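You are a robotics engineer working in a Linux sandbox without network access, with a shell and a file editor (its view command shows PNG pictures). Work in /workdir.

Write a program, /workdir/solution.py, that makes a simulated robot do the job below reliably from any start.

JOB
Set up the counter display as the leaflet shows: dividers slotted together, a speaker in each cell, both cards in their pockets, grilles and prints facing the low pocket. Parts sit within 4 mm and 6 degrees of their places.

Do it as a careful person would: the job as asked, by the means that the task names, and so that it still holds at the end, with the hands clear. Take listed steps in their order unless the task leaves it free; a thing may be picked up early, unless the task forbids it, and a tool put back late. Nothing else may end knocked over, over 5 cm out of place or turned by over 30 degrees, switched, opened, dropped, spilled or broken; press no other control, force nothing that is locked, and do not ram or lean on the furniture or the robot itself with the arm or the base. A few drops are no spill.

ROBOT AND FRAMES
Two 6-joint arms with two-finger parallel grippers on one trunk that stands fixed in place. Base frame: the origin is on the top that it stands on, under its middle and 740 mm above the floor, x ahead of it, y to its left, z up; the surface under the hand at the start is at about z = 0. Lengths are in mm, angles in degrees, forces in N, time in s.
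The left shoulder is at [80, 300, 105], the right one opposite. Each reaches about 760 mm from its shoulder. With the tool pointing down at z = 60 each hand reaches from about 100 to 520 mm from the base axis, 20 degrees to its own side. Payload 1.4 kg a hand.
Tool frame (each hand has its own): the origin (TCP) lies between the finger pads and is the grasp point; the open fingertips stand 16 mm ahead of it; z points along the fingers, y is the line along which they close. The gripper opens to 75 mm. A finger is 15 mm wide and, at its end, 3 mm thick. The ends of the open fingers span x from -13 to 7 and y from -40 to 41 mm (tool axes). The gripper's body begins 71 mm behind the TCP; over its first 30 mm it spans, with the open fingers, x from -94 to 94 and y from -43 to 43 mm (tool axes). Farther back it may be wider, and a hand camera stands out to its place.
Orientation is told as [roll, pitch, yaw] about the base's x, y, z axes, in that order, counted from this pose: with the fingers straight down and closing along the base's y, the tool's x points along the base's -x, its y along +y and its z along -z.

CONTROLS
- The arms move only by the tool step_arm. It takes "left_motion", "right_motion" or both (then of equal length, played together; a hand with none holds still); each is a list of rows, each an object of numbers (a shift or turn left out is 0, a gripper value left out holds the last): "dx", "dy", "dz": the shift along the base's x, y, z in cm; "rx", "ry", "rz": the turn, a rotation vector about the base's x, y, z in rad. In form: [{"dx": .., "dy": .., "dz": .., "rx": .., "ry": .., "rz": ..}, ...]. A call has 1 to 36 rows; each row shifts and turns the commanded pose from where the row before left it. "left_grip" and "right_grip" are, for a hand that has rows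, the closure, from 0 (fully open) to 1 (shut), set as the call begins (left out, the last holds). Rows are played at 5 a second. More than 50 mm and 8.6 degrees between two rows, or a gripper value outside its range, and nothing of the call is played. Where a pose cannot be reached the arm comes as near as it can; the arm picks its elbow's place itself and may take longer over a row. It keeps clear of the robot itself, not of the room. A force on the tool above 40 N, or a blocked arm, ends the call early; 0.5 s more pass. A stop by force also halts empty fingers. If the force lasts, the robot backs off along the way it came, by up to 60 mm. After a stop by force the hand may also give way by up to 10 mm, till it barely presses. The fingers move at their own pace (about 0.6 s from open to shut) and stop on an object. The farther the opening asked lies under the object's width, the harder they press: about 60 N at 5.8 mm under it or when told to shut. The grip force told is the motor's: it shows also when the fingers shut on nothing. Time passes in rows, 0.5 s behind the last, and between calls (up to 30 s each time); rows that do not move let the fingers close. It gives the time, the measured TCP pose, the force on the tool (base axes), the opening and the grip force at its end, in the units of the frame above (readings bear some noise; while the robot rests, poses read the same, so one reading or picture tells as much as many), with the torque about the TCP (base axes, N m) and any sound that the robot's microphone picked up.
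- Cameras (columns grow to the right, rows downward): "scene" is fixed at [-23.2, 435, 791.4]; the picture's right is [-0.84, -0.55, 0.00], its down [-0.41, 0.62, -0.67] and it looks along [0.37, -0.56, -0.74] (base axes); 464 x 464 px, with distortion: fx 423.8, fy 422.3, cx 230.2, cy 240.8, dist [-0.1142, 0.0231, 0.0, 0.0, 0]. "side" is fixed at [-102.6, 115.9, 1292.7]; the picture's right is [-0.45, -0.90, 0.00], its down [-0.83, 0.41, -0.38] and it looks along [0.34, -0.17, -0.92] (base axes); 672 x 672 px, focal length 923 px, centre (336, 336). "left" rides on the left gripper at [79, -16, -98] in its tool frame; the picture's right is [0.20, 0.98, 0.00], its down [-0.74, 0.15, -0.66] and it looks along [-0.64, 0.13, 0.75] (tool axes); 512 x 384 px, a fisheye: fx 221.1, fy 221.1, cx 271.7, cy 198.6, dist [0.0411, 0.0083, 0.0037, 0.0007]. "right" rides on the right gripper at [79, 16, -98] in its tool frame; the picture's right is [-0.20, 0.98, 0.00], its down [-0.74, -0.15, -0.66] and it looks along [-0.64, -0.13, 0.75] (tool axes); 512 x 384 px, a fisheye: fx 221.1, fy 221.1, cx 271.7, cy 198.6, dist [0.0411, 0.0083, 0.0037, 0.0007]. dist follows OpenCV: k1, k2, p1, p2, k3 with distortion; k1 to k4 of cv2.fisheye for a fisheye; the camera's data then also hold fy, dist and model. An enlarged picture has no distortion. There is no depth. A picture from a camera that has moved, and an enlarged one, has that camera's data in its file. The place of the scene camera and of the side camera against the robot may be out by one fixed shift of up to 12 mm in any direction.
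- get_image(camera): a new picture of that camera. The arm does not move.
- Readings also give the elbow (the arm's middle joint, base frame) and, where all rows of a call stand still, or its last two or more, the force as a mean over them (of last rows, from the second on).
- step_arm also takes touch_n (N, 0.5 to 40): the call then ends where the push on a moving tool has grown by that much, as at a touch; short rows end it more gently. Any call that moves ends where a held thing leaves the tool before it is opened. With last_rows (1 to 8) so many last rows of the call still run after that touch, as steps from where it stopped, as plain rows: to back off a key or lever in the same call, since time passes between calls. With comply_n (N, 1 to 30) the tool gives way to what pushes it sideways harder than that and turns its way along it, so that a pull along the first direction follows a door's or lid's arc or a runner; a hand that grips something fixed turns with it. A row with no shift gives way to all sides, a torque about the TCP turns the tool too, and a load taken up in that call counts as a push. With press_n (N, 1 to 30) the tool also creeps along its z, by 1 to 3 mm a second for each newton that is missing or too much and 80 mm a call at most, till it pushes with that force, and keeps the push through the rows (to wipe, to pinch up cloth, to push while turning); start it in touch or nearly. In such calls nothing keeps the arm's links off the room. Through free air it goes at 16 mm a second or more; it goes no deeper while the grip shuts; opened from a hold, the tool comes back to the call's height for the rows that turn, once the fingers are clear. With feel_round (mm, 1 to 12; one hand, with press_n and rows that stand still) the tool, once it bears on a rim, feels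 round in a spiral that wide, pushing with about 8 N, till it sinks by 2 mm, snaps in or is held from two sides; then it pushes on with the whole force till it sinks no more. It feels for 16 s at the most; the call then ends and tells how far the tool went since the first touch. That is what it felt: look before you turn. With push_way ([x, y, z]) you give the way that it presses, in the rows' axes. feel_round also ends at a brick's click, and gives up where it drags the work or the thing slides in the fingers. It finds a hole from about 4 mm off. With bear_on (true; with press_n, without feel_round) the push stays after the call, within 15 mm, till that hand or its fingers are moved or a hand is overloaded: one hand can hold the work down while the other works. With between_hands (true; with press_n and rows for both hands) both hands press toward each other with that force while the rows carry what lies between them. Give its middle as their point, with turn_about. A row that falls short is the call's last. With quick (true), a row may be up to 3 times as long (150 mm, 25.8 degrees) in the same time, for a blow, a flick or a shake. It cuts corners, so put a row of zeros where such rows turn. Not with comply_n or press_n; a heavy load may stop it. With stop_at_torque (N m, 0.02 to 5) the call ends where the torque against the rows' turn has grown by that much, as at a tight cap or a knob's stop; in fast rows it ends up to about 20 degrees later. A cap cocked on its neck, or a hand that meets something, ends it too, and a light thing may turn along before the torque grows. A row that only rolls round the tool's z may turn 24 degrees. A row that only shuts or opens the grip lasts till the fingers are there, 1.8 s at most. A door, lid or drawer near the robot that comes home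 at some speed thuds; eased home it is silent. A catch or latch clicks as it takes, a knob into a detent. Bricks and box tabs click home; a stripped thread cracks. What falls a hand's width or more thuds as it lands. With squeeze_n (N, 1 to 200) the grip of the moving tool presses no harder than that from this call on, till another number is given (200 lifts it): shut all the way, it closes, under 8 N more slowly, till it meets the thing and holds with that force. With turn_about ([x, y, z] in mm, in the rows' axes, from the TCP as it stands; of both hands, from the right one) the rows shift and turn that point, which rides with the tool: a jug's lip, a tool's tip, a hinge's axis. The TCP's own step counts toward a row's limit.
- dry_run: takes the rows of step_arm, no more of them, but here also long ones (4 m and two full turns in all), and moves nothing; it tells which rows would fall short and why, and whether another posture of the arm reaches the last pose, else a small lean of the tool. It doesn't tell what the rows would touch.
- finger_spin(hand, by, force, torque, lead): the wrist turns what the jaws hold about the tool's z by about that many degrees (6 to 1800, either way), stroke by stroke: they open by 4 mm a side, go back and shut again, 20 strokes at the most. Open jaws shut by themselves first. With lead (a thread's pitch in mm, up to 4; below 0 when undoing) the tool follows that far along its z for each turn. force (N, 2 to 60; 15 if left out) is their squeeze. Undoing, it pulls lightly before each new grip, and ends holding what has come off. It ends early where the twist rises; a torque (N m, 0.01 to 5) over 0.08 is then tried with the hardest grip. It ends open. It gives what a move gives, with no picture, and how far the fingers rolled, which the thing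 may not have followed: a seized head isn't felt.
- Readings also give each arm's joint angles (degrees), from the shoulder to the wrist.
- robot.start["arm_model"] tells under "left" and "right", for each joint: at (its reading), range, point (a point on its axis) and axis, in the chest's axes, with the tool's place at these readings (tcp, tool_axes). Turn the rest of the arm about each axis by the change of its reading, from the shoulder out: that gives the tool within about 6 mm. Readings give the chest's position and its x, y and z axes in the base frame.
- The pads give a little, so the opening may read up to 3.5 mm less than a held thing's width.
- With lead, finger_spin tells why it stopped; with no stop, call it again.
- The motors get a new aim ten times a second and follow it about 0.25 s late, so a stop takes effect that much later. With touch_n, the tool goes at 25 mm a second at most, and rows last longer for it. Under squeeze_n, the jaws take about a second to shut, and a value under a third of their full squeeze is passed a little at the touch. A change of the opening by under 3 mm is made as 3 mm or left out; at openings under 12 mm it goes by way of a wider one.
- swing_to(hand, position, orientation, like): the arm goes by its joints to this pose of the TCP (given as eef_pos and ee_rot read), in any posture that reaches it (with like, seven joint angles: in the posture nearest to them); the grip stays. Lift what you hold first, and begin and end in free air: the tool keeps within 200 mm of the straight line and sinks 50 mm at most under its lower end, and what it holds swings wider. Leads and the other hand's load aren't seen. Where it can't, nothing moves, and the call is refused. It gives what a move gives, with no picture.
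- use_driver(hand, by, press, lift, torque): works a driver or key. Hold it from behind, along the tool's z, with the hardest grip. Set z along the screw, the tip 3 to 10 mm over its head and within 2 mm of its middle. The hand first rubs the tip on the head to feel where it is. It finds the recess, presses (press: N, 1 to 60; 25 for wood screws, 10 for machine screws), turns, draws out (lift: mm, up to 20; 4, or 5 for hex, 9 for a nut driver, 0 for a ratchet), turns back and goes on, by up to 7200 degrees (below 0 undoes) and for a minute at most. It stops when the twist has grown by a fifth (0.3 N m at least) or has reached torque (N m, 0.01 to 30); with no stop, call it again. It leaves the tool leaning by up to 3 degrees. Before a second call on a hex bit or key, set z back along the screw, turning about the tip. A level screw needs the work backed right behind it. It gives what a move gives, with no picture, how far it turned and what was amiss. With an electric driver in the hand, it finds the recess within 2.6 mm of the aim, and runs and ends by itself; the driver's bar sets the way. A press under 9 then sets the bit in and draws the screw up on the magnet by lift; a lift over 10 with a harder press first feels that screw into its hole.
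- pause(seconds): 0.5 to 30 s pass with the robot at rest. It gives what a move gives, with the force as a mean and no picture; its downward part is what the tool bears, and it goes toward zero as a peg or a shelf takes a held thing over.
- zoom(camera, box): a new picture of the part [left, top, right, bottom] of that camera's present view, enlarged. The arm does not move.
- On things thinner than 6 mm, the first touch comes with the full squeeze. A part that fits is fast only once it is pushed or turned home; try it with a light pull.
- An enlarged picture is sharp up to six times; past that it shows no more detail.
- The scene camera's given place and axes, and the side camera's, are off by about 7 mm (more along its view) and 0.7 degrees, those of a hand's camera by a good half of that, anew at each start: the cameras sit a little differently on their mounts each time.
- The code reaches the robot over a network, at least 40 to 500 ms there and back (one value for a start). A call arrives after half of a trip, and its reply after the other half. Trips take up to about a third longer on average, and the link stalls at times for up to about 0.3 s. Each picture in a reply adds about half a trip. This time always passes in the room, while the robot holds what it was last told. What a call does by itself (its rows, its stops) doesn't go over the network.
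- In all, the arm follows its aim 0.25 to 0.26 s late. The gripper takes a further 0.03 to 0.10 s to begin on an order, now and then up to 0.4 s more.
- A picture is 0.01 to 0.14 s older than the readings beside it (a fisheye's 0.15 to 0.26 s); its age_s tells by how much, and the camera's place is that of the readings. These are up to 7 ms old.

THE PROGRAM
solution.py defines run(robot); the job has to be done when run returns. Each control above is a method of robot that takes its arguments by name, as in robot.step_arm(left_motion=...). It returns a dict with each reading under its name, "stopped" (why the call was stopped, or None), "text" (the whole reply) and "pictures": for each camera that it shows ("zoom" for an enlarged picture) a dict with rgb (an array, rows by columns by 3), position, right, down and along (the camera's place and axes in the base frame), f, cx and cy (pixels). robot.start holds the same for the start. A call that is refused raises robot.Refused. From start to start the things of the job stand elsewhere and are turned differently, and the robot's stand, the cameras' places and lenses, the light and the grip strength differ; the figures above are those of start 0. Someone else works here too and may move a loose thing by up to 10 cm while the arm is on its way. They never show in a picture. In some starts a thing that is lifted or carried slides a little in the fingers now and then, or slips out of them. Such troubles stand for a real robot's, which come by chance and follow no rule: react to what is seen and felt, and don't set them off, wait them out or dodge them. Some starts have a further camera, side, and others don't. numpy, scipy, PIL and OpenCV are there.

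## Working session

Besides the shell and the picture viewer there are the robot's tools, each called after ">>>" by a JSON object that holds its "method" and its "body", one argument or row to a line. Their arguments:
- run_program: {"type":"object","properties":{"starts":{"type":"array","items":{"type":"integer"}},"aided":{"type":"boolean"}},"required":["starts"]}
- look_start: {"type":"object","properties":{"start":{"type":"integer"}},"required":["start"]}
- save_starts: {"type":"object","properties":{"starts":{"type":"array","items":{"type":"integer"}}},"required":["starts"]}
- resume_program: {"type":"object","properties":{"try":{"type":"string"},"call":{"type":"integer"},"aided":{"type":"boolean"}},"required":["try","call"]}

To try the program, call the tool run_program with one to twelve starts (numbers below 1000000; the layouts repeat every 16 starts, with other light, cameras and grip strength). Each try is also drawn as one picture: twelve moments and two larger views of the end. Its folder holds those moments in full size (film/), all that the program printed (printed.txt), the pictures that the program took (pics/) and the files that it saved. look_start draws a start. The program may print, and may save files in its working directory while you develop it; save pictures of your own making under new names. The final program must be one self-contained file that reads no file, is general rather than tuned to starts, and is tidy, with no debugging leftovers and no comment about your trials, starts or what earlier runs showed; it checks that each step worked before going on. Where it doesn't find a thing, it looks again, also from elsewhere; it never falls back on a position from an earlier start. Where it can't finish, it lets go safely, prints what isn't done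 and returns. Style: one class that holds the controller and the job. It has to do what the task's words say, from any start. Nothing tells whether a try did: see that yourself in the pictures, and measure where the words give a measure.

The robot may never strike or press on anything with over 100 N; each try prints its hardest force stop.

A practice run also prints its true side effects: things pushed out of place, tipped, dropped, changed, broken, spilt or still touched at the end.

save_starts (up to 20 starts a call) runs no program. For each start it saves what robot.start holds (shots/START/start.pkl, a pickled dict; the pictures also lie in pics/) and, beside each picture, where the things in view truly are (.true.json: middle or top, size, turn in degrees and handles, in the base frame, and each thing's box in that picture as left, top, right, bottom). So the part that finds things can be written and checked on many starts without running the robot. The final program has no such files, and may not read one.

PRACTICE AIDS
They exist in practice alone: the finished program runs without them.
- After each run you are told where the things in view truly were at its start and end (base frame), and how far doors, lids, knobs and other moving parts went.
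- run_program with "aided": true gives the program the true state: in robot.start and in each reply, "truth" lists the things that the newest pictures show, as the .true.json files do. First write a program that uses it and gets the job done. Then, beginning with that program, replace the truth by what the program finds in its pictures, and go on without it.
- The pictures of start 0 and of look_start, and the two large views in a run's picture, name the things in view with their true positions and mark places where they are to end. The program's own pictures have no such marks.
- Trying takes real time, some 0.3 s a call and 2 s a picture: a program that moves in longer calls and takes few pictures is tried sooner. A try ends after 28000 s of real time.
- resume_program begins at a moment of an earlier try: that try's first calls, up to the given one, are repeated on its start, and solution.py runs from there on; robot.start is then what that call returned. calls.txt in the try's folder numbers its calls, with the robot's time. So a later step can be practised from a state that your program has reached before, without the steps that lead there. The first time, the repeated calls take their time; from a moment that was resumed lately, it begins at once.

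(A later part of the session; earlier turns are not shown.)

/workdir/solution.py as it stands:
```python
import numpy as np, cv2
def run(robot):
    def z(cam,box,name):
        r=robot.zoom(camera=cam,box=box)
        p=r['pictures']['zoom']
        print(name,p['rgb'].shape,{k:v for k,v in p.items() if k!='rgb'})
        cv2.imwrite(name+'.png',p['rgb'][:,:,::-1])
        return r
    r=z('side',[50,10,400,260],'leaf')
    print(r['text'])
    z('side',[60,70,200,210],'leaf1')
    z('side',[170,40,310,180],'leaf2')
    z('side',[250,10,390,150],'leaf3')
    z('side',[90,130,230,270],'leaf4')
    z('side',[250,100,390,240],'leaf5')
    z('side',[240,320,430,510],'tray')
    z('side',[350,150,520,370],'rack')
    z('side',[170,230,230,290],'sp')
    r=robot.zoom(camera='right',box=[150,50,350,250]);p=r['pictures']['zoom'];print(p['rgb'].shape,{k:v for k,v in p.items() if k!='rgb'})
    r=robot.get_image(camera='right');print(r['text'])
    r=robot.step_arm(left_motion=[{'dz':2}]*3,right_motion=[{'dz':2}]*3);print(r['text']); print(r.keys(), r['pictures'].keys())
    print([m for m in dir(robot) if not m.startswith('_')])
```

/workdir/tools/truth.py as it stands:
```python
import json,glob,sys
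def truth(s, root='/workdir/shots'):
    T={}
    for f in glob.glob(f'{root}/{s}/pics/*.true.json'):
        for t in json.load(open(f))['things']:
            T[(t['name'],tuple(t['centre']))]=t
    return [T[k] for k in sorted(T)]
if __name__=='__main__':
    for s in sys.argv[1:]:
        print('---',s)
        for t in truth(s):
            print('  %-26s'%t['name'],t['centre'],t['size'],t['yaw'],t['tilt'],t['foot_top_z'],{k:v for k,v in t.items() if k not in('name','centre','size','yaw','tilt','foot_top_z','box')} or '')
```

```bash
cd /workdir; cat > tools/cmp.py <<'E'
import pickle,sys
sys.path.insert(0,'tools')
from truth import truth
import numpy as np
for s in list(range(16,32))+[1032,20033,300034,400035]:
    a={(t['name'],tuple(t['centre']),t['yaw']) for t in truth(s) if 'speaker' in t['name'] or 'tray' in t['name'] or 'header' in t['name']}
    b={(t['name'],tuple(t['centre']),t['yaw']) for t in truth(s%16) if 'speaker' in t['name'] or 'tray' in t['name'] or 'header' in t['name']}
    d=pickle.load(open(f'shots/{s}/start.pkl','rb'))
    P=d['pictures']
    print(s,a==b,[(k,P[k]['position'].round().tolist(),P[k]['f']) for k in ('scene','side') if k in P],P['left']['f'],P['left']['cx'],P['right']['dist'][0], d['right_eef_pos'])
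E
python3 tools/cmp.py; cat runs/002_start9/calls.txt | cut -c1-200; python3 -c "import cv2,scipy,numpy,PIL;print(cv2.__version__,scipy.__version__,numpy.__version__)"; python3 --version; pip list 2>/dev/null | head -40
```

```text
16 True [('scene', [-209.0, 760.0, 896.0], 566.6), ('side', [94.0, 40.0, 993.0], 656.4)] 221.1 271.7 0.0411 [397.3, -295.4, 120.8]
17 True [('scene', [-140.0, 350.0, 807.0], 481.5), ('side', [460.0, 117.0, 987.0], 686.2)] 221.1 271.7 0.0411 [397.4, -296.0, 120.5]
18 True [('scene', [-68.0, 524.0, 759.0], 440.0), ('side', [491.0, 132.0, 987.0], 689.2)] 221.1 271.7 0.0411 [398.0, -295.6, 120.5]
19 True [('scene', [-297.0, -431.0, 605.0], 435.3), ('side', [126.0, -103.0, 1020.0], 682.9)] 221.1 271.7 0.0411 [398.7, -295.9, 126.8]
20 True [('scene', [607.0, 332.0, 852.0], 456.2), ('side', [-17.0, 279.0, 1292.0], 914.3)] 221.1 271.7 0.0411 [397.6, -295.6, 120.3]
21 True [('scene', [180.0, 1015.0, 1385.0], 566.6), ('side', [87.0, 138.0, 1006.0], 650.5)] 221.1 271.7 0.0411 [398.8, -296.2, 127.2]
22 True [('scene', [-257.0, 755.0, 1507.0], 566.6), ('side', [0.0, 168.0, 998.0], 614.6)] 221.1 271.7 0.0411 [397.6, -296.2, 120.4]
23 True [('scene', [-52.0, 643.0, 1091.0], 566.6), ('side', [-46.0, 43.0, 952.0], 668.1)] 221.1 271.7 0.0411 [397.9, -295.8, 120.5]
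24 True [('scene', [-255.0, 436.0, 1120.0], 566.6), ('side', [256.0, 143.0, 995.0], 731.6)] 221.1 271.7 0.0411 [398.6, -295.4, 127.4]
25 True [('scene', [-69.0, -330.0, 836.0], 467.2), ('side', [216.0, -85.0, 1342.0], 923.2)] 221.1 271.7 0.0411 [398.0, -296.0, 120.9]
26 True [('scene', [-204.0, -513.0, 672.0], 404.3), ('side', [-369.0, 658.0, 874.0], 923.2)] 221.1 271.7 0.0411 [398.9, -295.9, 120.3]
27 True [('scene', [382.0, 1470.0, 996.0], 566.6), ('side', [-84.0, 227.0, 1348.0], 923.2)] 221.1 271.7 0.0411 [399.7, -295.8, 126.7]
28 True [('scene', [-78.0, 396.0, 915.0], 519.6), ('side', [-272.0, -355.0, 1324.0], 923.2)] 221.1 271.7 0.0411 [396.4, -295.8, 123.3]
29 True [('scene', [-108.0, -527.0, 768.0], 431.1), ('side', [114.0, 125.0, 997.0], 630.3)] 221.1 271.7 0.0411 [397.2, -295.7, 120.4]
30 True [('scene', [-327.0, -825.0, 808.0], 566.6), ('side', [124.0, -38.0, 993.0], 758.3)] 221.1 271.7 0.0411 [397.7, -296.2, 126.6]
31 True [('scene', [-31.0, 442.0, 799.0], 450.2), ('side', [408.0, 227.0, 1335.0], 923.2)] 221.1 271.7 0.0411 [397.7, -295.7, 120.7]
1032 True [('scene', [-110.0, 395.0, 768.0], 414.2), ('side', [263.0, 14.0, 1015.0], 686.4)] 221.1 271.7 0.0411 [398.7, -295.5, 127.5]
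20033 True [('scene', [-224.0, 771.0, 899.0], 566.6), ('side', [44.0, 142.0, 976.0], 665.4)] 221.1 271.7 0.0411 [397.8, -295.7, 120.5]
300034 True [('scene', [-332.0, 625.0, 1024.0], 566.6), ('side', [221.0, 119.0, 1032.0], 733.0)] 221.1 271.7 0.0411 [398.3, -295.4, 120.1]
400035 True [('scene', [-688.0, 2250.0, 1521.0], 566.6), ('side', [43.0, -127.0, 998.0], 667.6)] 221.1 271.7 0.0411 [398.5, -296.2, 126.7]
1 0.2 s zoom
2 0.7 s zoom
3 1.1 s zoom
4 1.6 s zoom
5 2.1 s zoom
6 2.5 s zoom
7 3.0 s zoom
8 3.5 s zoom
9 3.9 s zoom
10 4.4 s zoom
11 4.9 s get_image
12 6.2 s step_arm
4.12.0 1.16.1 2.3.5
Python 3.13.15
```

```bash
cd /workdir; cat > tools/kin.py <<'E'
import numpy as np, pickle
from scipy.spatial.transform import Rotation as Rot
np.set_printoptions(precision=2,suppress=True,linewidth=150)
for s in (0,3,5,9):
  d=pickle.load(open(f'shots/{s}/start.pkl','rb'))
  for side in ('left','right'):
    m=d['arm_model'][side]
    idx=[0,1,3,4,5,6]
    q=np.radians(np.array(m['at'])[idx]);P=np.array(m['point'])[idx]+[0,0,105];A=np.array(m['axis'])[idx]
    A/=np.linalg.norm(A,axis=1)[:,None]
    tcp=np.array(m['tcp'])+[0,0,105];R=np.array(m['tool_axes']).T
    q0=np.radians([0,0,90,90,90,0])
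    for i in range(5,-1,-1):
        r=Rot.from_rotvec(A[i]*(q0[i]-q[i])).as_matrix()
        P[i+1:]=(P[i+1:]-P[i])@r.T+P[i];A[i+1:]=A[i+1:]@r.T;tcp=r@(tcp-P[i])+P[i];R=r@R
    print(s,side,P.round(1).tolist(),tcp)
    if s==0: print(A.round(3).tolist(),R.round(4).tolist())
E
python3 tools/kin.py
```

```text
0 left [[60.0, 300.0, 64.1], [80.0, 300.0, 105.0], [80.0, 300.0, 369.0], [325.0, 300.0, 429.1], [364.5, 300.0, 355.0], [325.0, 300.0, 319.8]] [281.   299.97 188.77]
[[0.0, 0.0, -1.0], [-0.0, 1.0, 0.0], [-0.0, 1.0, 0.0], [-0.0, 1.0, 0.0], [1.0, 0.0, 0.0], [-0.0, -0.0, 1.0]] [[-1.0, -0.0001, 0.0001], [-0.0, 1.0, 0.0], [-0.0001, 0.0, -1.0]]
0 right [[60.0, -300.0, 64.1], [80.0, -300.0, 105.0], [80.0, -300.0, 369.0], [325.0, -300.0, 429.0], [364.5, -300.0, 355.1], [325.0, -300.0, 319.7]] [ 281.05 -300.02  188.73]
[[0.0, 0.0, 1.0], [0.0, 1.0, 0.0], [0.0, 1.0, 0.0], [0.0, 1.0, 0.0], [-1.0, 0.0, -0.0], [0.0, 0.0, -1.0]] [[-1.0, 0.0, 0.0], [0.0, 1.0, 0.0], [-0.0, -0.0, -1.0]]
3 left [[60.0, 300.0, 64.1], [80.0, 300.0, 105.0], [79.9, 300.0, 369.0], [325.0, 299.9, 429.0], [364.4, 300.0, 355.1], [325.0, 300.0, 319.7]] [280.92 299.97 188.74]
3 right [[60.0, -300.0, 64.1], [80.0, -300.0, 105.0], [80.0, -299.9, 369.0], [325.0, -300.0, 429.1], [364.5, -300.0, 355.0], [325.0, -300.0, 319.8]] [ 280.95 -299.96  188.76]
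5 left [[60.0, 300.0, 64.1], [80.0, 300.0, 105.0], [80.0, 300.0, 369.0], [324.9, 300.0, 429.1], [364.5, 300.0, 355.1], [325.0, 300.0, 319.7]] [280.95 299.99 188.76]
5 right [[60.0, -300.0, 64.1], [80.0, -300.0, 105.0], [80.0, -300.0, 369.0], [325.0, -299.9, 429.0], [364.5, -300.0, 355.0], [325.0, -300.0, 319.8]] [ 281.02 -299.94  188.73]
9 left [[60.0, 300.0, 64.1], [80.0, 300.0, 105.0], [80.0, 300.0, 369.1], [325.0, 299.9, 429.0], [364.5, 300.0, 355.1], [325.0, 300.0, 319.7]] [280.95 300.   188.76]
9 right [[60.0, -300.0, 64.1], [80.0, -300.0, 105.0], [80.0, -299.9, 369.1], [325.0, -300.0, 429.0], [364.5, -300.0, 355.0], [325.0, -300.0, 319.7]] [ 280.96 -299.98  188.73]
```

```bash
cd /workdir; mkdir -p dev; cat > dev/base.py <<'E'
import numpy as np, cv2, pickle, time
from scipy.spatial.transform import Rotation as Rot
np.set_printoptions(precision=2,suppress=True,linewidth=170)
DOWN=np.diag([-1.,1.,-1.])
SIGN={'left':-1,'right':1}
def rot(axis,deg):
    v=np.zeros(3); v['xyz'.index(axis)]=np.radians(deg); return Rot.from_rotvec(v).as_matrix()
def pose(p=(0,0,0),R=None):
    T=np.eye(4); T[:3,3]=p
    if R is not None: T[:3,:3]=R
    return T
def inv(T):
    return pose(-T[:3,:3].T@T[:3,3],T[:3,:3].T)
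def rv(R): return Rot.from_matrix(R[:3,:3]).as_rotvec()
def tool(p,yaw=0,tilt=0,roll=0):
    return pose(p,rot('z',yaw)@rot('y',-tilt)@rot('x',roll)@DOWN)
def read_pose(r,h):
    return pose(r[h+'_eef_pos'],Rot.from_euler('xyz',r[h+'_ee_rot'],degrees=True).as_matrix()@DOWN)
def fk(h,q):
    s=SIGN[h]
    T=pose((60,-300*s,105),rot('z',s*q[0]))@pose((20,0,0),rot('y',q[1]))@pose((0,0,264),rot('y',q[2]-90))@pose((245,0,60),rot('y',q[3]-90))
    T=T@pose((0,0,-74),rot('x',-s*(q[4]-90)))@pose((0,0,0),rot('z',-s*q[5]))@pose((-44,0,-166.25),DOWN)
    return T
def ik(h,T):
    s=SIGN[h]
    W=T[:3,3]+T[:3,:3]@[-44,0,-166.25]-[60,-300*s,105]
    a=np.degrees(np.arctan2(W[1],W[0]))
    M=rot('z',-a)@T[:3,:3]@DOWN
    pitch=np.degrees(np.arctan2(M[0,2],M[2,2])); roll=-np.degrees(np.arcsin(np.clip(M[1,2],-1,1))); spin=np.degrees(np.arctan2(M[1,0],M[1,1]))
    r=np.hypot(W[0],W[1])-20+74*np.sin(np.radians(pitch)); z=W[2]+74*np.cos(np.radians(pitch))
    d=np.hypot(r,z); L1,L2=264.,np.hypot(245,60)
    if d>=L1+L2 or d<=abs(L1-L2): return None
    q2=np.degrees(np.arctan2(r,z)-np.arccos((L1*L1+d*d-L2*L2)/(2*L1*d)))
    q3=180-np.degrees(np.arccos((L1*L1+L2*L2-d*d)/(2*L1*L2)))+np.degrees(np.arctan2(60,245))
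    q4=pitch-q2-q3+180
    return np.array([s*a,q2,q3,q4,90-s*roll,-s*spin])
LO=np.array([-148,-88,2,-88,2,-118.]);HI=np.array([173,118,175,88,178,118.])
def margin(h,T):
    q=ik(h,T)
    return -99 if q is None else min((q-LO).min(),(HI-q).min())
def joints(r,h): return np.array(r[h+'_joint angles'])[[0,1,3,4,5,6]]
E
cat > /tmp/t.py <<'E'
exec(open('/workdir/dev/base.py').read())
for s in (0,3):
  d=pickle.load(open(f'/workdir/shots/{s}/start.pkl','rb'))
  for h in SIGN:
    T=read_pose(d,h);print(joints(d,h),ik(h,T),fk(h,joints(d,h))[:3,3],T[:3,3])
q=np.array([20,30,70,60,70,50.]);print(ik('left',fk('left',q)),ik('right',fk('right',q)))
print('max z for tool down / tilts, by wrist radius (TCP r at J6=0)')
for tilt in (0,10,20,30,45,60):
    print(tilt,[ (r,max([z for z in range(0,500,5) if margin('right',tool((60+r,-300,z),0,tilt))>0]+[-1])) for r in range(100,700,50)])
E
python3 /tmp/t.py
```

```text
[ 0.4 25.2 76.1 79.6 89.6  0.4] [ 0.45 25.19 76.11 79.6  89.59  0.45] [396.63 296.18 115.18] [396.6 295.8 115.2]
[ 0.5 26.2 73.6 82.  89.6  0.6] [ 0.47 26.13 73.69 81.87 89.58  0.57] [ 396.65 -295.44  120.56] [ 396.8 -295.6  120.5]
[ 0.5 25.3 76.1 79.2 89.6  0.5] [ 0.54 25.29 76.11 79.19 89.59  0.54] [398.31 295.5  114.3 ] [398.3 295.2 114.3]
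[ 0.4 26.3 71.9 83.  89.8  0.8] [ 0.43 26.25 71.99 82.96 89.78  0.83] [ 398.99 -296.44  126.84] [ 398.8 -296.2  126.8]
[20. 30. 70. 60. 70. 50.] [20. 30. 70. 60. 70. 50.]
max z for tool down / tilts, by wrist radius (TCP r at J6=0)
0 [(100, 145), (150, 165), (200, 175), (250, 175), (300, 165), (350, 145), (400, 110), (450, 50), (500, -1), (550, -1), (600, -1), (650, -1)]
10 [(100, 165), (150, 195), (200, 210), (250, 215), (300, 210), (350, 195), (400, 170), (450, 125), (500, 45), (550, -1), (600, -1), (650, -1)]
20 [(100, 190), (150, 225), (200, 245), (250, 255), (300, 255), (350, 250), (400, 225), (450, 190), (500, 135), (550, 25), (600, -1), (650, -1)]
30 [(100, 225), (150, 265), (200, 290), (250, 300), (300, 305), (350, 300), (400, 280), (450, 250), (500, 200), (550, 130), (600, 10), (650, -1)]
45 [(100, 290), (150, 330), (200, 360), (250, 370), (300, 375), (350, 370), (400, 355), (450, 330), (500, 290), (550, 240), (600, 170), (650, 60)]
60 [(100, -1), (150, 410), (200, 435), (250, 445), (300, 445), (350, 440), (400, 425), (450, 400), (500, 370), (550, 330), (600, 280), (650, 210)]
```

```bash
cd /workdir; cat > dev/exp1.py <<'E'
class X:
    def __init__(s,robot):
        s.r=robot; s.last=robot.start; s.cmd={h:read_pose(robot.start,h) for h in SIGN}; s.log=[]; s.n=0
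    def rec(s,r,tag):
        s.last=r if 'left_eef_pos' in r else s.last
        s.log.append((tag,{k:v for k,v in r.items() if k!='pictures'},{h:s.cmd[h].copy() for h in SIGN},r['pictures']))
        return r
    def rows(s,h,Ts):
        out=[];c=s.cmd[h]
        for T in Ts:
            d=(T[:3,3]-c[:3,3])/10;w=rv(T[:3,:3]@c[:3,:3].T);c=T
            out.append(dict(zip(('dx','dy','dz','rx','ry','rz'),map(float,list(d)+list(w)))))
        s.cmd[h]=c
        return out
    def go(s,h,T,step=30,hold=1,joint=True,show=True,**kw):
        a=s.cmd[h]
        n=int(np.ceil(max(1e-3,np.linalg.norm(T[:3,3]-a[:3,3])/step,np.degrees(np.linalg.norm(rv(T[:3,:3]@a[:3,:3].T)))/6.5)))
        if joint:
            qa,qb=ik(h,a),ik(h,T); Ts=[fk(h,qa+(qb-qa)*(i+1)/n) for i in range(n)]
        else:
            w=rv(T[:3,:3]@a[:3,:3].T);Ts=[pose(a[:3,3]+(T[:3,3]-a[:3,3])*(i+1)/n,Rot.from_rotvec(w*(i+1)/n).as_matrix()@a[:3,:3]) for i in range(n)]
        Ts+=[T]*hold
        while Ts:
            r=s.rec(s.r.step_arm(**{h+'_motion':s.rows(h,Ts[:36])},**kw),'go '+h);Ts=Ts[36:]
        if show: s.show(h)
        return r
    def show(s,h):
        r=s.last;M=read_pose(r,h);T=s.cmd[h]
        print('%.1f'%r['clock'],h[0],'cmd',T[:3,3],'err',M[:3,3]-T[:3,3],np.degrees(rv(M[:3,:3]@T[:3,:3].T)),'dq',ik(h,M)-ik(h,T),'F',r[h+'_wrist_force'],r['stopped'] or '',[k for k in r if 'reach' in k] or '')
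    def zoom(s,cam,box,tag=''):
        return s.rec(s.r.zoom(camera=cam,box=[int(b) for b in box]),'zoom %s %s'%(cam,tag))['pictures']['zoom']
    def img(s,cam,tag=''):
        return s.rec(s.r.get_image(camera=cam),'img %s %s'%(cam,tag))['pictures'][cam]
    def zoomat(s,cam,p,size,tag=''):
        c=s.r.start['pictures'][cam];d=np.array(p)-c['position']
        u=c['f']*d@c['right']/(d@c['along'])+c['cx'];v=c['f']*d@c['down']/(d@c['along'])+c['cy'];k=c['f']*size/2/(d@c['along'])
        return s.zoom(cam,[u-k,v-k,u+k,v+k],tag)
    def save(s): pickle.dump((s.r.start,s.log),open('log.pkl','wb'))
E
cat > dev/run1.py <<'E'
def run(robot):
    x=X(robot)
    try:
        print(robot.start['truth'] if len(str(robot.start['truth']))<300 else str(robot.start['truth'])[:600])
        tray=np.array([201,78,20.]);Rt=rot('z',-69)
        for cam in('side','scene'):
            x.zoomat(cam,tray,290,'tray')
            for l in ((-110,0,10),(110,0,10),(0,-65,0),(-100,62,15),(100,62,15)):
                x.zoomat(cam,tray+Rt@l,110,'traypart')
            x.zoomat(cam,(365,-140,30),330,'rack')
        x.zoomat('scene',(400,-300,180),330,'hand')
        x.zoomat('scene',(400,300,180),330,'hand')
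        x.go('left',tool((380,300,190),0,20))
        for p,yaw,t in (((260,60,150),-69,10),((201,78,100),-69,0),((200,78,100),21,0),((200,78,110),-159,0),((150,100,110),-159,20)):
            x.go('left',tool(p,yaw,t))
            x.img('left');x.zoom('left',[130,0,400,270])
        x.zoomat('scene',(150,100,180),330,'hand')
        x.go('left',tool((201,78,100),-69,0))
        x.go('left',tool((201,78,100),-69,0),left_grip=1,hold=4)
        x.img('left');x.zoom('left',[190,100,350,260])
        for ax in range(3):
            for d in (1,1,1,1,1,1,-1,-1,-1,-1,-1,-1,-1,-1,2,2,2,-4):
                T=x.cmd['left'].copy();T[ax,3]+=d
                x.go('left',T,joint=False)
        print(x.last['text'])
    finally: x.save()
E
cat dev/base.py dev/exp1.py dev/run1.py > solution.py
```

```text
(no output)
```

>>> {"method": "run_program", "body": {
  "starts": [9],
  "aided": true
}}

```text
start 9: the program crashed; ended at 7 s after 15 calls; force stops 0; side effects: none; picture: runs/004_start9/film.png
truly, at the start (base frame, mm): blue display tray middle [201.0, 78.0, 21.0], turned -69.0 degrees; long divider middle [365.0, -156.0, 21.0], turned -180.0 degrees; short divider middle [436.0, -92.0, 21.0], turned -180.0 degrees; short divider middle [294.0, -92.0, 21.0], turned -180.0 degrees; small red speaker middle [434.0, -31.0, 34.0], turned 5.0 degrees; small red speaker middle [219.0, 259.0, 34.0], turned -95.0 degrees; small yellow speaker middle [472.0, 177.0, 34.0], turned 74.0 degrees; small yellow speaker middle [298.0, 343.0, 34.0], turned 102.0 degrees; small blue speaker middle [414.0, 78.0, 34.0], turned -166.0 degrees; small blue speaker middle [396.0, 290.0, 34.0], turned -102.0 degrees; header card middle [365.0, -188.0, 74.0],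 turned -180.0 degrees; price card middle [300.0, -124.0, 24.0], turned -180.0 degrees; circuit board middle [375.0, -295.0, 22.0], turned -93.0 degrees; white battery clip middle [305.0, -335.0, 7.0], turned -90.0 degrees; red wireless module middle [305.0, -268.0, 5.0], turned -90.0 degrees; battery pack middle [245.0, -300.0, 8.0], turned -86.0 degrees
truly, at the end (base frame, mm): blue display tray middle [201.0, 78.0, 21.0], turned -69.0 degrees; long divider middle [365.0, -156.0, 21.0], turned -180.0 degrees; short divider middle [436.0, -92.0, 21.0], turned -180.0 degrees; short divider middle [294.0, -92.0, 21.0], turned -180.0 degrees; small red speaker middle [434.0, -31.0, 34.0], turned 5.0 degrees; small red speaker middle [219.0, 259.0, 34.0], turned -95.0 degrees; small yellow speaker middle [472.0, 177.0, 34.0], turned 74.0 degrees; small yellow speaker middle [298.0, 343.0, 34.0], turned 102.0 degrees; small blue speaker middle [414.0, 78.0, 34.0], turned -166.0 degrees; small blue speaker middle [396.0, 290.0, 34.0], turned -102.0 degrees; header card middle [365.0, -188.0, 74.0], turned -180.0 degrees; price card middle [300.0, -124.0, 24.0], turned -180.0 degrees; circuit board middle [375.0, -295.0, 22.0], turned -93.0 degrees; white battery clip middle [305.0, -335.0, 7.0], turned -90.0 degrees; red wireless module middle [305.0, -268.0, 5.0], turned -90.0 degrees; battery pack middle [245.0, -300.0, 8.0], turned -86.0 degrees
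[{'name': 'blue display tray', 'centre': [201.0, 78.0, 21.0], 'size': [227.0, 136.0, 42.0], 'yaw': -69.0, 'tilt': 0, 'foot_top_z': [0.0, 42.0]}, {'name': 'long divider', 'centre': [365.0, -156.0, 21.0], 'size': [220.0, 3.0, 30.0], 'yaw': -180.0, 'tilt': 0, 'foot_top_z': [6.0, 36.0]}, {'name': 'short divider', 'centre': [436.0, -92.0, 21.0], 'size': [115.0, 3.0, 30.0], 'yaw': -180.0, 'tilt': 0, 'foot_top_z': [6.0, 36.0]}, {'name': 'short divider', 'centre': [294.0, -92.0, 21.0], 'size': [115.0, 3.0, 30.0], 'yaw': -180.0, 'tilt': 0, 'foot_top_z': [6.0, 36.0]}, {'name': 'small red speaker', 'cent
Traceback (most recent call last):
  File "solution.py", line 90, in run
    x.zoomat('scene',(400,-300,180),330,'hand')
    ~~~~~~~~^^^^^^^^^^^^^^^^^^^^^^^^^^^^^^^^^^^
  File "solution.py", line 78, in zoomat
    return s.zoom(cam,[u-k,v-k,u+k,v+k],tag)
           ~~~~~~^^^^^^^^^^^^^^^^^^^^^^^^^^^
  File "solution.py", line 72, in zoom
    return s.rec(s.r.zoom(camera=cam,box=[int(b) for b in box]),'zoom %s %s'%(cam,tag))['pictures']['zoom']
                 ~~~~~~~~^^^^^^^^^^^^^^^^^^^^^^^^^^^^^^^^^^^^^^
Refused: 558 is not a number from 0 to 464
```

```bash
cd /workdir; python3 - <<'E'
s=open('dev/exp1.py').read()
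s=s.replace("        return s.zoom(cam,[u-k,v-k,u+k,v+k],tag)","        W=c['rgb'].shape[0];k=min(k,W/2);u,v=np.clip([u,v],k,W-k)\n        return s.zoom(cam,[u-k,v-k,u+k,v+k],tag)")
open('dev/exp1.py','w').write(s)
s=open('dev/run1.py').read()
s=s.replace("        x.zoomat('scene',(400,-300,180),330,'hand')\n","").replace("        print(robot.start['truth'] if len(str(robot.start['truth']))<300 else str(robot.start['truth'])[:600])\n","")
open('dev/run1.py','w').write(s)
E
cat dev/base.py dev/exp1.py dev/run1.py > solution.py
```

```text
(no output)
```

>>> {"method": "run_program", "body": {
  "starts": [9]
}}

```text
start 9: the program ran to its end; ended at 102 s after 90 calls; force stops 0; side effects: none; picture: runs/005_start9/film.png
truly, at the start (base frame, mm): blue display tray middle [201.0, 78.0, 21.0], turned -69.0 degrees; long divider middle [365.0, -156.0, 21.0], turned -180.0 degrees; short divider middle [436.0, -92.0, 21.0], turned -180.0 degrees; short divider middle [294.0, -92.0, 21.0], turned -180.0 degrees; small red speaker middle [434.0, -31.0, 34.0], turned 5.0 degrees; small red speaker middle [219.0, 259.0, 34.0], turned -95.0 degrees; small yellow speaker middle [472.0, 177.0, 34.0], turned 74.0 degrees; small yellow speaker middle [298.0, 343.0, 34.0], turned 102.0 degrees; small blue speaker middle [414.0, 78.0, 34.0], turned -166.0 degrees; small blue speaker middle [396.0, 290.0, 34.0], turned -102.0 degrees; header card middle [365.0, -188.0, 74.0], turned -180.0 degrees; price card middle [300.0, -124.0, 24.0], turned -180.0 degrees; circuit board middle [375.0, -295.0, 22.0], turned -93.0 degrees; white battery clip middle [305.0, -335.0, 7.0], turned -90.0 degrees; red wireless module middle [305.0, -268.0, 5.0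], turned -90.0 degrees; battery pack middle [245.0, -300.0, 8.0], turned -86.0 degrees
truly, at the end (base frame, mm): blue display tray middle [201.0, 78.0, 21.0], turned -69.0 degrees; long divider middle [365.0, -156.0, 21.0], turned -180.0 degrees; short divider middle [436.0, -92.0, 21.0], turned -180.0 degrees; short divider middle [294.0, -92.0, 21.0], turned -180.0 degrees; small red speaker middle [434.0, -31.0, 34.0], turned 5.0 degrees; small red speaker middle [219.0, 259.0, 34.0], turned -95.0 degrees; small yellow speaker middle [472.0, 177.0, 34.0], turned 74.0 degrees; small yellow speaker middle [298.0, 343.0, 34.0], turned 102.0 degrees; small blue speaker middle [414.0, 78.0, 34.0], turned -166.0 degrees; small blue speaker middle [396.0, 290.0, 34.0], turned -102.0 degrees; header card middle [365.0, -188.0, 74.0], turned -180.0 degrees; price card middle [300.0, -124.0, 24.0], turned -180.0 degrees; circuit board middle [375.0, -295.0, 22.0], turned -93.0 degrees; white battery clip middle [305.0, -335.0, 7.0], turned -90.0 degrees; red wireless module middle [305.0, -268.0, 5.0], turned -90.0 degrees; battery pack middle [245.0, -300.0, 8.0], turned -86.0 degrees
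8 0.11 0.  ] dq [ 0.02 -0.19  0.93 -0.45  0.05  0.02] F [-0.2, 1.6, -1.3]  
87.4 l cmd [201.  78. 106.] err [-1.4  2.  -2.3] [0.28 0.11 0.  ] dq [ 0.06 -0.21  0.82 -0.31  0.05  0.06] F [-0.7, 1.6, -1.0]  
88.5 l cmd [201.  78. 105.] err [-1.3  2.  -1.2] [0.28 0.11 0.  ] dq [ 0.05 -0.22  0.58 -0.06  0.05  0.05] F [-0.3, 1.9, -1.7]  
89.8 l cmd [201.  78. 104.] err [-1.   2.  -0.2] [0.28 0.11 0.1 ] dq [-0.02 -0.2   0.33  0.17  0.05  0.08] F [-0.8, 1.7, -1.3]  
91.0 l cmd [201.  78. 103.] err [-0.6  1.8  0.5] [0.19 0.07 0.1 ] dq [-0.07 -0.23  0.18  0.24  0.03  0.03] F [-0.3, 1.5, 0.2]  
92.1 l cmd [201.  78. 102.] err [-0.6  1.7  1.5] [0.19 0.07 0.1 ] dq [-0.06 -0.23 -0.05  0.47  0.03  0.04] F [-1.1, 0.8, -0.9]  
93.3 l cmd [201.  78. 101.] err [-0.2  0.4  2.4] [-0.09 -0.04  0.1 ] dq [-0.03 -0.23 -0.3   0.43 -0.02  0.07] F [0.3, 0.2, 0.1]  
94.5 l cmd [201.  78. 100.] err [-0.2  0.3  3.3] [-0.09 -0.04 -0.  ] dq [-0.01 -0.24 -0.5   0.64 -0.02 -0.01] F [0.0, 0.3, 0.7]  
95.7 l cmd [201.  78.  99.] err [ 0.3 -0.6  2.8] [-0.24 -0.2   0.  ] dq [ 0.04 -0.21 -0.46  0.35  0.05  0.04] F [-0.1, 0.3, 1.7]  
96.9 l cmd [201.  78.  98.] err [-0.3 -0.3  2.6] [-0.24 -0.2   0.  ] dq [ 0.1  -0.33 -0.27  0.29  0.05  0.1 ] F [-0.1, -0.3, 1.5]  
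98.1 l cmd [201.  78. 100.] err [-0.4  0.   0.7] [-0.15 -0.17  0.  ] dq [ 0.1  -0.26  0.1  -0.06  0.06  0.1 ] F [-0.1, 0.1, 0.6]  
99.3 l cmd [201.  78. 102.] err [-1.1  1.2 -1.3] [ 0.09  0.04 -0.  ] dq [ 0.07 -0.23  0.57 -0.25  0.02  0.07] F [-0.7, 0.5, -1.0]  
100.5 l cmd [201.  78. 104.] err [-1.   1.3 -1.4] [ 0.19  0.07 -0.  ] dq [ 0.05 -0.14  0.52 -0.18  0.03  0.05] F [-1.5, 1.1, -1.3]  
101.7 l cmd [201.  78. 100.] err [-0.4 -0.2  2.2] [-0.15 -0.17  0.  ] dq [ 0.12 -0.25 -0.25  0.29  0.06  0.12] F [0.3, -0.6, 0.2]  
clock: 101.7
left_eef_pos: [200.6, 77.8, 102.2]
left_ee_rot: [0.1, -0.2, -69.0]
left_wrist_force: [0.3, -0.6, 0.2]
left_torque: [-0.01, 0.03, 0.0]
left_grip_width: 0.0
left_grasp_force: 41.7
left_joint angles: [59.3, 7.4, 0.0, 101.8, 70.5, 90.0, -9.7]
left_elbow: [88.0, 252.8, 367.0]
right_eef_pos: [397.9, -296.2, 120.4]
right_ee_rot: [0.3, 1.4, -0.1]
right_wrist_force: [0.3, -0.6, -0.6]
right_torque: [-0.01, -0.02, 0.0]
right_grip_width: 75.0
right_grasp_force: 0.0
right_joint angles: [0.5, 26.1, 0.0, 73.7, 81.6, 89.7, 0.6]
right_elbow: [196.1, -298.8, 342.0]
left joints allow a turn about the tool's z of: [110.0, -130.0]
chest position: [0.1, 0.1, 105.0]
chest axes: [[1.0, 0.0, 0.0], [0.0, 1.0, 0.0], [0.0, 0.0, 1.0]]
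```

```bash
cd /workdir; d=$(ls -d runs/* | tail -1); echo $d; cat $d/printed.txt | head -66 | sed 's/  */ /g' | cut -c1-170
```

```text
runs/005_start9
8.4 l cmd [380. 300. 190.] err [ 2.2 -1. -1.2] [-0.19 0.4 -0.07] dq [ 0.08 0.81 -0.65 0.24 -0.17 0.07] F [1.5, -1.1, 1.5] 
11.6 l cmd [260. 60. 150.] err [ 0.9 -0.1 3.4] [-0.83 -0.64 0.55] dq [-0.15 -0.76 0.11 -0.42 0.05 0.41] F [0.4, 0.6, 0.5] 
14.1 l cmd [201. 78. 100.] err [-0.7 -0.7 0. ] [0.15 0.17 0.1 ] dq [ 0.13 0.25 -0.25 0.21 -0.07 0.23] F [1.8, -2.4, 0.7] 
18.7 l cmd [200. 78. 100.] err [-1.2 0.1 -1.5] [ 0.21 0.29 -0.6 ] dq [ 0.16 0.27 0.11 -0.02 -0.08 -0.44] F [0.9, -0.3, -0.9] 
26.2 l cmd [200. 78. 110.] err [ 1.7 -0.3 -1. ] [-0.22 0.02 0.7 ] dq [-0.39 0.16 0.06 -0.42 -0.1 0.31] F [1.8, -1.5, 0.9] 
28.9 l cmd [150. 100. 110.] err [ 2.5 -1.6 0. ] [ 0.09 -0.5 -0.17] dq [ 0. 0.45 -0.4 -0.16 0.49 -0.15] F [0.4, -2.3, 1.6] 
34.2 l cmd [201. 78. 100.] err [-4.1 1.8 -1.1] [-0.24 0.34 -0.5 ] dq [ 0.34 -0.8 1.14 -0.37 -0.41 -0.16] F [-2.5, 2.9, -1.0] 
36.4 l cmd [201. 78. 100.] err [-2.2 1.3 -1.3] [-0.2 0.24 -0.3 ] dq [ 0.1 -0.51 0.85 -0.4 -0.31 -0.2 ] F [-1.9, 0.5, -0.8] 
38.5 l cmd [202. 78. 100.] err [-2.7 1.5 -1.3] [-0.2 0.24 -0.2 ] dq [ 0.15 -0.6 0.96 -0.41 -0.31 -0.05] F [-1.9, 2.1, -0.8] 
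39.7 l cmd [203. 78. 100.] err [-2.4 1.1 -0.5] [-0.2 0.24 -0. ] dq [ 0.11 -0.5 0.67 -0.21 -0.31 0.11] F [-1.9, 1.8, -1.5] 
40.9 l cmd [204. 78. 100.] err [-2.2 0.7 -0.7] [-0.17 0.15 0.1 ] dq [ 0.15 -0.42 0.62 -0.27 -0.21 0.25] F [-2.7, 1.5, -1.4] 
42.0 l cmd [205. 78. 100.] err [-2.6 1. -0.4] [-0.17 0.15 0.1 ] dq [ 0.19 -0.52 0.67 -0.21 -0.21 0.29] F [-2.6, 2.4, -2.0] 
43.2 l cmd [206. 78. 100.] err [-1.9 0.7 -0.2] [-0.26 0.11 0.1 ] dq [ 0.09 -0.48 0.57 -0.24 -0.23 0.19] F [-2.1, 3.6, -1.6] 
44.4 l cmd [207. 78. 100.] err [-2.4 0.9 -0.2] [-0.26 0.11 0.1 ] dq [ 0.15 -0.58 0.68 -0.26 -0.23 0.25] F [-2.2, 2.4, -1.2] 
45.6 l cmd [206. 78. 100.] err [-1.6 0.8 -0.1] [-0.26 0.11 0.1 ] dq [ 0.04 -0.47 0.53 -0.22 -0.23 0.14] F [-3.0, 2.4, -1.7] 
46.8 l cmd [205. 78. 100.] err [-0.4 0.9 0. ] [-0.19 -0.07 -0. ] dq [-0.04 -0.39 0.41 -0.22 -0.04 -0.04] F [0.0, 0.6, -0.4] 
48.0 l cmd [204. 78. 100.] err [0. 0.6 0. ] [-0.19 -0.07 -0.1 ] dq [-0.06 -0.3 0.3 -0.2 -0.04 -0.16] F [-1.0, 1.0, -1.7] 
49.2 l cmd [203. 78. 100.] err [ 0.4 0.1 -0.3] [-0.19 -0.07 -0. ] dq [-0.09 -0.15 0.2 -0.25 -0.04 -0.09] F [0.1, 0.9, -0.1] 
50.4 l cmd [202. 78. 100.] err [ 0.9 -0.2 -0.3] [-0.19 -0.07 -0. ] dq [-0.14 -0.04 0.08 -0.24 -0.04 -0.14] F [0.2, 0.9, -0.5] 
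51.6 l cmd [201. 78. 100.] err [1.1 0.5 0. ] [0. 0. 0.] dq [-0.22 0.03 -0.03 0. 0. -0.22] F [0.6, 1.4, 0.1] 
52.8 l cmd [200. 78. 100.] err [ 0.7 -0.2 0.1] [0. 0. 0.] dq [-0.09 0.11 -0.15 0.04 0. -0.09] F [1.1, 1.2, -1.1] 
54.0 l cmd [199. 78. 100.] err [ 0.9 -0.8 0. ] [0. 0. 0.] dq [-0.07 0.25 -0.28 0.03 0. -0.07] F [2.0, 0.1, 0.4] 
55.2 l cmd [201. 78. 100.] err [-0.3 -0.4 -0.1] [0. 0. 0.2] dq [ 0.06 0.05 -0.03 -0.02 0. 0.26] F [-2.1, 2.0, -1.0] 
56.4 l cmd [203. 78. 100.] err [-1.9 -0.2 0. ] [0. 0. 0.1] dq [ 0.31 -0.17 0.2 -0.02 0. 0.41] F [-0.7, 1.1, -0.4] 
57.6 l cmd [205. 78. 100.] err [-2. 0. 0.9] [-0.09 -0.04 0.1 ] dq [ 0.29 -0.33 0.16 0.08 -0.02 0.39] F [-2.7, 1.3, -0.6] 
58.8 l cmd [201. 78. 100.] err [0.1 0. 1.1] [0. 0. 0.1] dq [-0.03 -0.01 -0.24 0.25 0. 0.07] F [-0.8, 0.9, 0.0] 
60.0 l cmd [201. 79. 100.] err [ 0.2 -1. 1.1] [0. 0. 0.1] dq [ 0.05 0.19 -0.46 0.28 0. 0.15] F [1.0, -0.6, -0.3] 
61.1 l cmd [201. 80. 100.] err [ 0.6 -1.4 0.6] [0.09 0.04 0.1 ] dq [ 0.03 0.41 -0.58 0.27 0.02 0.13] F [1.9, -2.4, 1.3] 
62.3 l cmd [201. 81. 100.] err [ 0. -0.9 -0.5] [0.34 0.24 0.2 ] dq [ 0.04 0.56 -0.45 0.3 -0.03 0.24] F [1.4, -2.9, 0.4] 
63.5 l cmd [201. 82. 100.] err [-0.1 -1.8 -0.5] [0.34 0.24 0.2 ] dq [ 0.15 0.72 -0.63 0.32 -0.03 0.35] F [1.9, -2.2, 0.5] 
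64.7 l cmd [201. 83. 100.] err [-0.5 -1.8 0. ] [0.28 0.11 0.2 ] dq [ 0.26 0.56 -0.57 0.31 0.05 0.46] F [1.4, -2.9, 0.9] 
65.9 l cmd [201. 84. 100.] err [-0.5 -1.6 -0.3] [0.34 0.24 0.2 ] dq [ 0.19 0.63 -0.57 0.35 -0.03 0.39] F [1.5, -3.8, 1.0] 
67.1 l cmd [201. 83. 100.] err [-0.8 -0.7 -0.3] [0.34 0.24 0.2 ] dq [ 0.15 0.43 -0.35 0.33 -0.03 0.35] F [0.7, -1.5, 1.1] 
68.3 l cmd [201. 82. 100.] err [-0.8 0.3 -0.3] [0.34 0.24 0.2 ] dq [ 0.06 0.25 -0.14 0.3 -0.03 0.26] F [1.2, -0.7, 0.4] 
69.5 l cmd [201. 81. 100.] err [-1.4 1.1 -0.4] [0.34 0.24 0.1 ] dq [ 0.09 0.03 0.13 0.25 -0.03 0.19] F [-0.2, 1.0, -1.3] 
70.7 l cmd [201. 80. 100.] err [-1.6 1.9 -0.4] [0.34 0.24 0. ] dq [ 0.06 -0.14 0.32 0.23 -0.03 0.06] F [-0.4, 1.2, -1.1] 
71.9 l cmd [201. 79. 100.] err [-1.7 2.8 -0.3] [0.34 0.24 0. ] dq [-0.01 -0.32 0.5 0.23 -0.03 -0.01] F [-0.9, 2.4, -0.8] 
73.1 l cmd [201. 78. 100.] err [-1.3 2.6 0.4] [ 0.19 0.07 -0. ] dq [-0.02 -0.45 0.46 0.19 0.03 -0.02] F [-1.5, 2.7, -0.9] 
74.3 l cmd [201. 77. 100.] err [-1.6 3.4 0.4] [ 0.19 0.07 -0. ] dq [-0.05 -0.63 0.67 0.17 0.03 -0.05] F [-1.7, 3.5, -1.5] 
75.4 l cmd [201. 76. 100.] err [-1.1 3.1 0.5] [ 0.09 0.04 -0. ] dq [-0.11 -0.62 0.61 0.11 0.02 -0.11] F [-1.9, 3.5, -1.2] 
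76.6 l cmd [201. 78. 100.] err [-0.8 1.2 0.5] [0.09 0.04 0.1 ] dq [ 0.01 -0.23 0.16 0.16 0.02 0.11] F [0.1, 0.9, 0.1] 
77.8 l cmd [201. 80. 100.] err [-0.3 -0.1 0.7] [0.09 0.04 0.2 ] dq [ 0.04 0.07 -0.22 0.25 0.02 0.24] F [0.9, -1.9, 1.5] 
79.0 l cmd [201. 82. 100.] err [-0.5 -1.2 0. ] [0.19 0.07 0.2 ] dq [ 0.19 0.35 -0.36 0.21 0.03 0.39] F [1.3, -2.8, 0.2] 
80.2 l cmd [201. 78. 100.] err [-1.3 2.1 0. ] [ 0.19 0.07 -0. ] dq [ 0.03 -0.35 0.44 0.11 0.03 0.03] F [-1.3, 1.4, -1.9] 
81.4 l cmd [201. 78. 101.] err [-1.1 1.4 0. ] [ 0.09 0.04 -0. ] dq [ 0.05 -0.29 0.35 0.04 0.02 0.05] F [0.1, 3.0, -1.8] 
82.6 l cmd [201. 78. 102.] err [-1.3 1.8 -0.6] [ 0.19 0.07 -0. ] dq [ 0.06 -0.28 0.49 -0.01 0.03 0.06] F [-0.1, 1.3, -1.0] 
83.8 l cmd [201. 78. 103.] err [-1.3 1.7 -1.5] [ 0.19 0.07 -0. ] dq [ 0.06 -0.25 0.66 -0.21 0.03 0.06] F [-0.9, 2.7, -1.2] 
85.0 l cmd [201. 78. 104.] err [-1.3 2.1 -2. ] [0.28 0.11 0. ] dq [ 0.04 -0.22 0.76 -0.24 0.05 0.04] F [-0.1, 2.0, -1.5] 
86.2 l cmd [201. 78. 105.] err [-1.2 2.1 -2.9] [0.28 0.11 0. ] dq [ 0.02 -0.19 0.93 -0.45 0.05 0.02] F [-0.2, 1.6, -1.3] 
87.4 l cmd [201. 78. 106.] err [-1.4 2. -2.3] [0.28 0.11 0. ] dq [ 0.06 -0.21 0.82 -0.31 0.05 0.06] F [-0.7, 1.6, -1.0] 
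88.5 l cmd [201. 78. 105.] err [-1.3 2. -1.2] [0.28 0.11 0. ] dq [ 0.05 -0.22 0.58 -0.06 0.05 0.05] F [-0.3, 1.9, -1.7] 
89.8 l cmd [201. 78. 104.] err [-1. 2. -0.2] [0.28 0.11 0.1 ] dq [-0.02 -0.2 0.33 0.17 0.05 0.08] F [-0.8, 1.7, -1.3] 
91.0 l cmd [201. 78. 103.] err [-0.6 1.8 0.5] [0.19 0.07 0.1 ] dq [-0.07 -0.23 0.18 0.24 0.03 0.03] F [-0.3, 1.5, 0.2] 
92.1 l cmd [201. 78. 102.] err [-0.6 1.7 1.5] [0.19 0.07 0.1 ] dq [-0.06 -0.23 -0.05 0.47 0.03 0.04] F [-1.1, 0.8, -0.9] 
93.3 l cmd [201. 78. 101.] err [-0.2 0.4 2.4] [-0.09 -0.04 0.1 ] dq [-0.03 -0.23 -0.3 0.43 -0.02 0.07] F [0.3, 0.2, 0.1] 
94.5 l cmd [201. 78. 100.] err [-0.2 0.3 3.3] [-0.09 -0.04 -0. ] dq [-0.01 -0.24 -0.5 0.64 -0.02 -0.01] F [0.0, 0.3, 0.7] 
95.7 l cmd [201. 78. 99.] err [ 0.3 -0.6 2.8] [-0.24 -0.2 0. ] dq [ 0.04 -0.21 -0.46 0.35 0.05 0.04] F [-0.1, 0.3, 1.7] 
96.9 l cmd [201. 78. 98.] err [-0.3 -0.3 2.6] [-0.24 -0.2 0. ] dq [ 0.1 -0.33 -0.27 0.29 0.05 0.1 ] F [-0.1, -0.3, 1.5] 
98.1 l cmd [201. 78. 100.] err [-0.4 0. 0.7] [-0.15 -0.17 0. ] dq [ 0.1 -0.26 0.1 -0.06 0.06 0.1 ] F [-0.1, 0.1, 0.6] 
99.3 l cmd [201. 78. 102.] err [-1.1 1.2 -1.3] [ 0.09 0.04 -0. ] dq [ 0.07 -0.23 0.57 -0.25 0.02 0.07] F [-0.7, 0.5, -1.0] 
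100.5 l cmd [201. 78. 104.] err [-1. 1.3 -1.4] [ 0.19 0.07 -0. ] dq [ 0.05 -0.14 0.52 -0.18 0.03 0.05] F [-1.5, 1.1, -1.3] 
101.7 l cmd [201. 78. 100.] err [-0.4 -0.2 2.2] [-0.15 -0.17 0. ] dq [ 0.12 -0.25 -0.25 0.29 0.06 0.12] F [0.3, -0.6, 0.2] 
clock: 101.7
left_eef_pos: [200.6, 77.8, 102.2]
left_ee_rot: [0.1, -0.2, -69.0]
left_wrist_force: [0.3, -0.6, 0.2]
```

```bash
cd /workdir; cat > tools/mont.py <<'E'
import sys,cv2,numpy as np,pickle,glob
def montage(ims,cols,size=None,out='/workdir/v/a.png'):
    if size: ims=[cv2.resize(i,(int(size*i.shape[1]/max(i.shape[:2])),int(size*i.shape[0]/max(i.shape[:2]))),interpolation=cv2.INTER_AREA if size<max(i.shape[:2]) else cv2.INTER_CUBIC) for i in ims]
    H=max(i.shape[0] for i in ims);W=max(i.shape[1] for i in ims)
    rows=(len(ims)+cols-1)//cols;M=np.zeros((rows*H,cols*W,3),np.uint8)
    for k,i in enumerate(ims): M[k//cols*H:k//cols*H+i.shape[0],k%cols*W:k%cols*W+i.shape[1]]=i
    cv2.imwrite(out,M)
def bright(i,g=0.6): return (255*(i/255.)**g).astype(np.uint8)
if __name__=='__main__':
    d=glob.glob('/workdir/runs/%03d_*'%int(sys.argv[1]))[0];cols=int(sys.argv[2]);size=int(sys.argv[3]);g=float(sys.argv[4])
    ims=[]
    for n in sys.argv[5:]:
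        f=(glob.glob(d+'/pics/%03d_*.png'%int(n)) if n.isdigit() else glob.glob(d+'/'+n))
        for ff in sorted(f):
            i=bright(cv2.imread(ff),g);cv2.putText(i,ff.split('/')[-1][:-4],(3,16),0,0.55,(0,0,255),1);ims.append(i)
    montage(ims,cols,size)
E
ls runs/005_start9/pics/*.png | xargs -n1 basename | tr '\n' ' '; python3 tools/mont.py 5 3 600 0.5 2 3 4 5 9 10
```

```text
000_left.png 000_right.png 000_scene.png 000_side.png 001_zoom.png 002_zoom.png 003_zoom.png 004_zoom.png 005_zoom.png 006_zoom.png 007_zoom.png 008_zoom.png 009_zoom.png 010_zoom.png 011_zoom.png 012_zoom.png 014_zoom.png 015_zoom.png 016_zoom.png 020_left.png 021_zoom.png 023_left.png 024_zoom.png 027_left.png 028_zoom.png 031_left.png 032_zoom.png 034_left.png 035_zoom.png 036_zoom.png 040_left.png 041_zoom.png 
```

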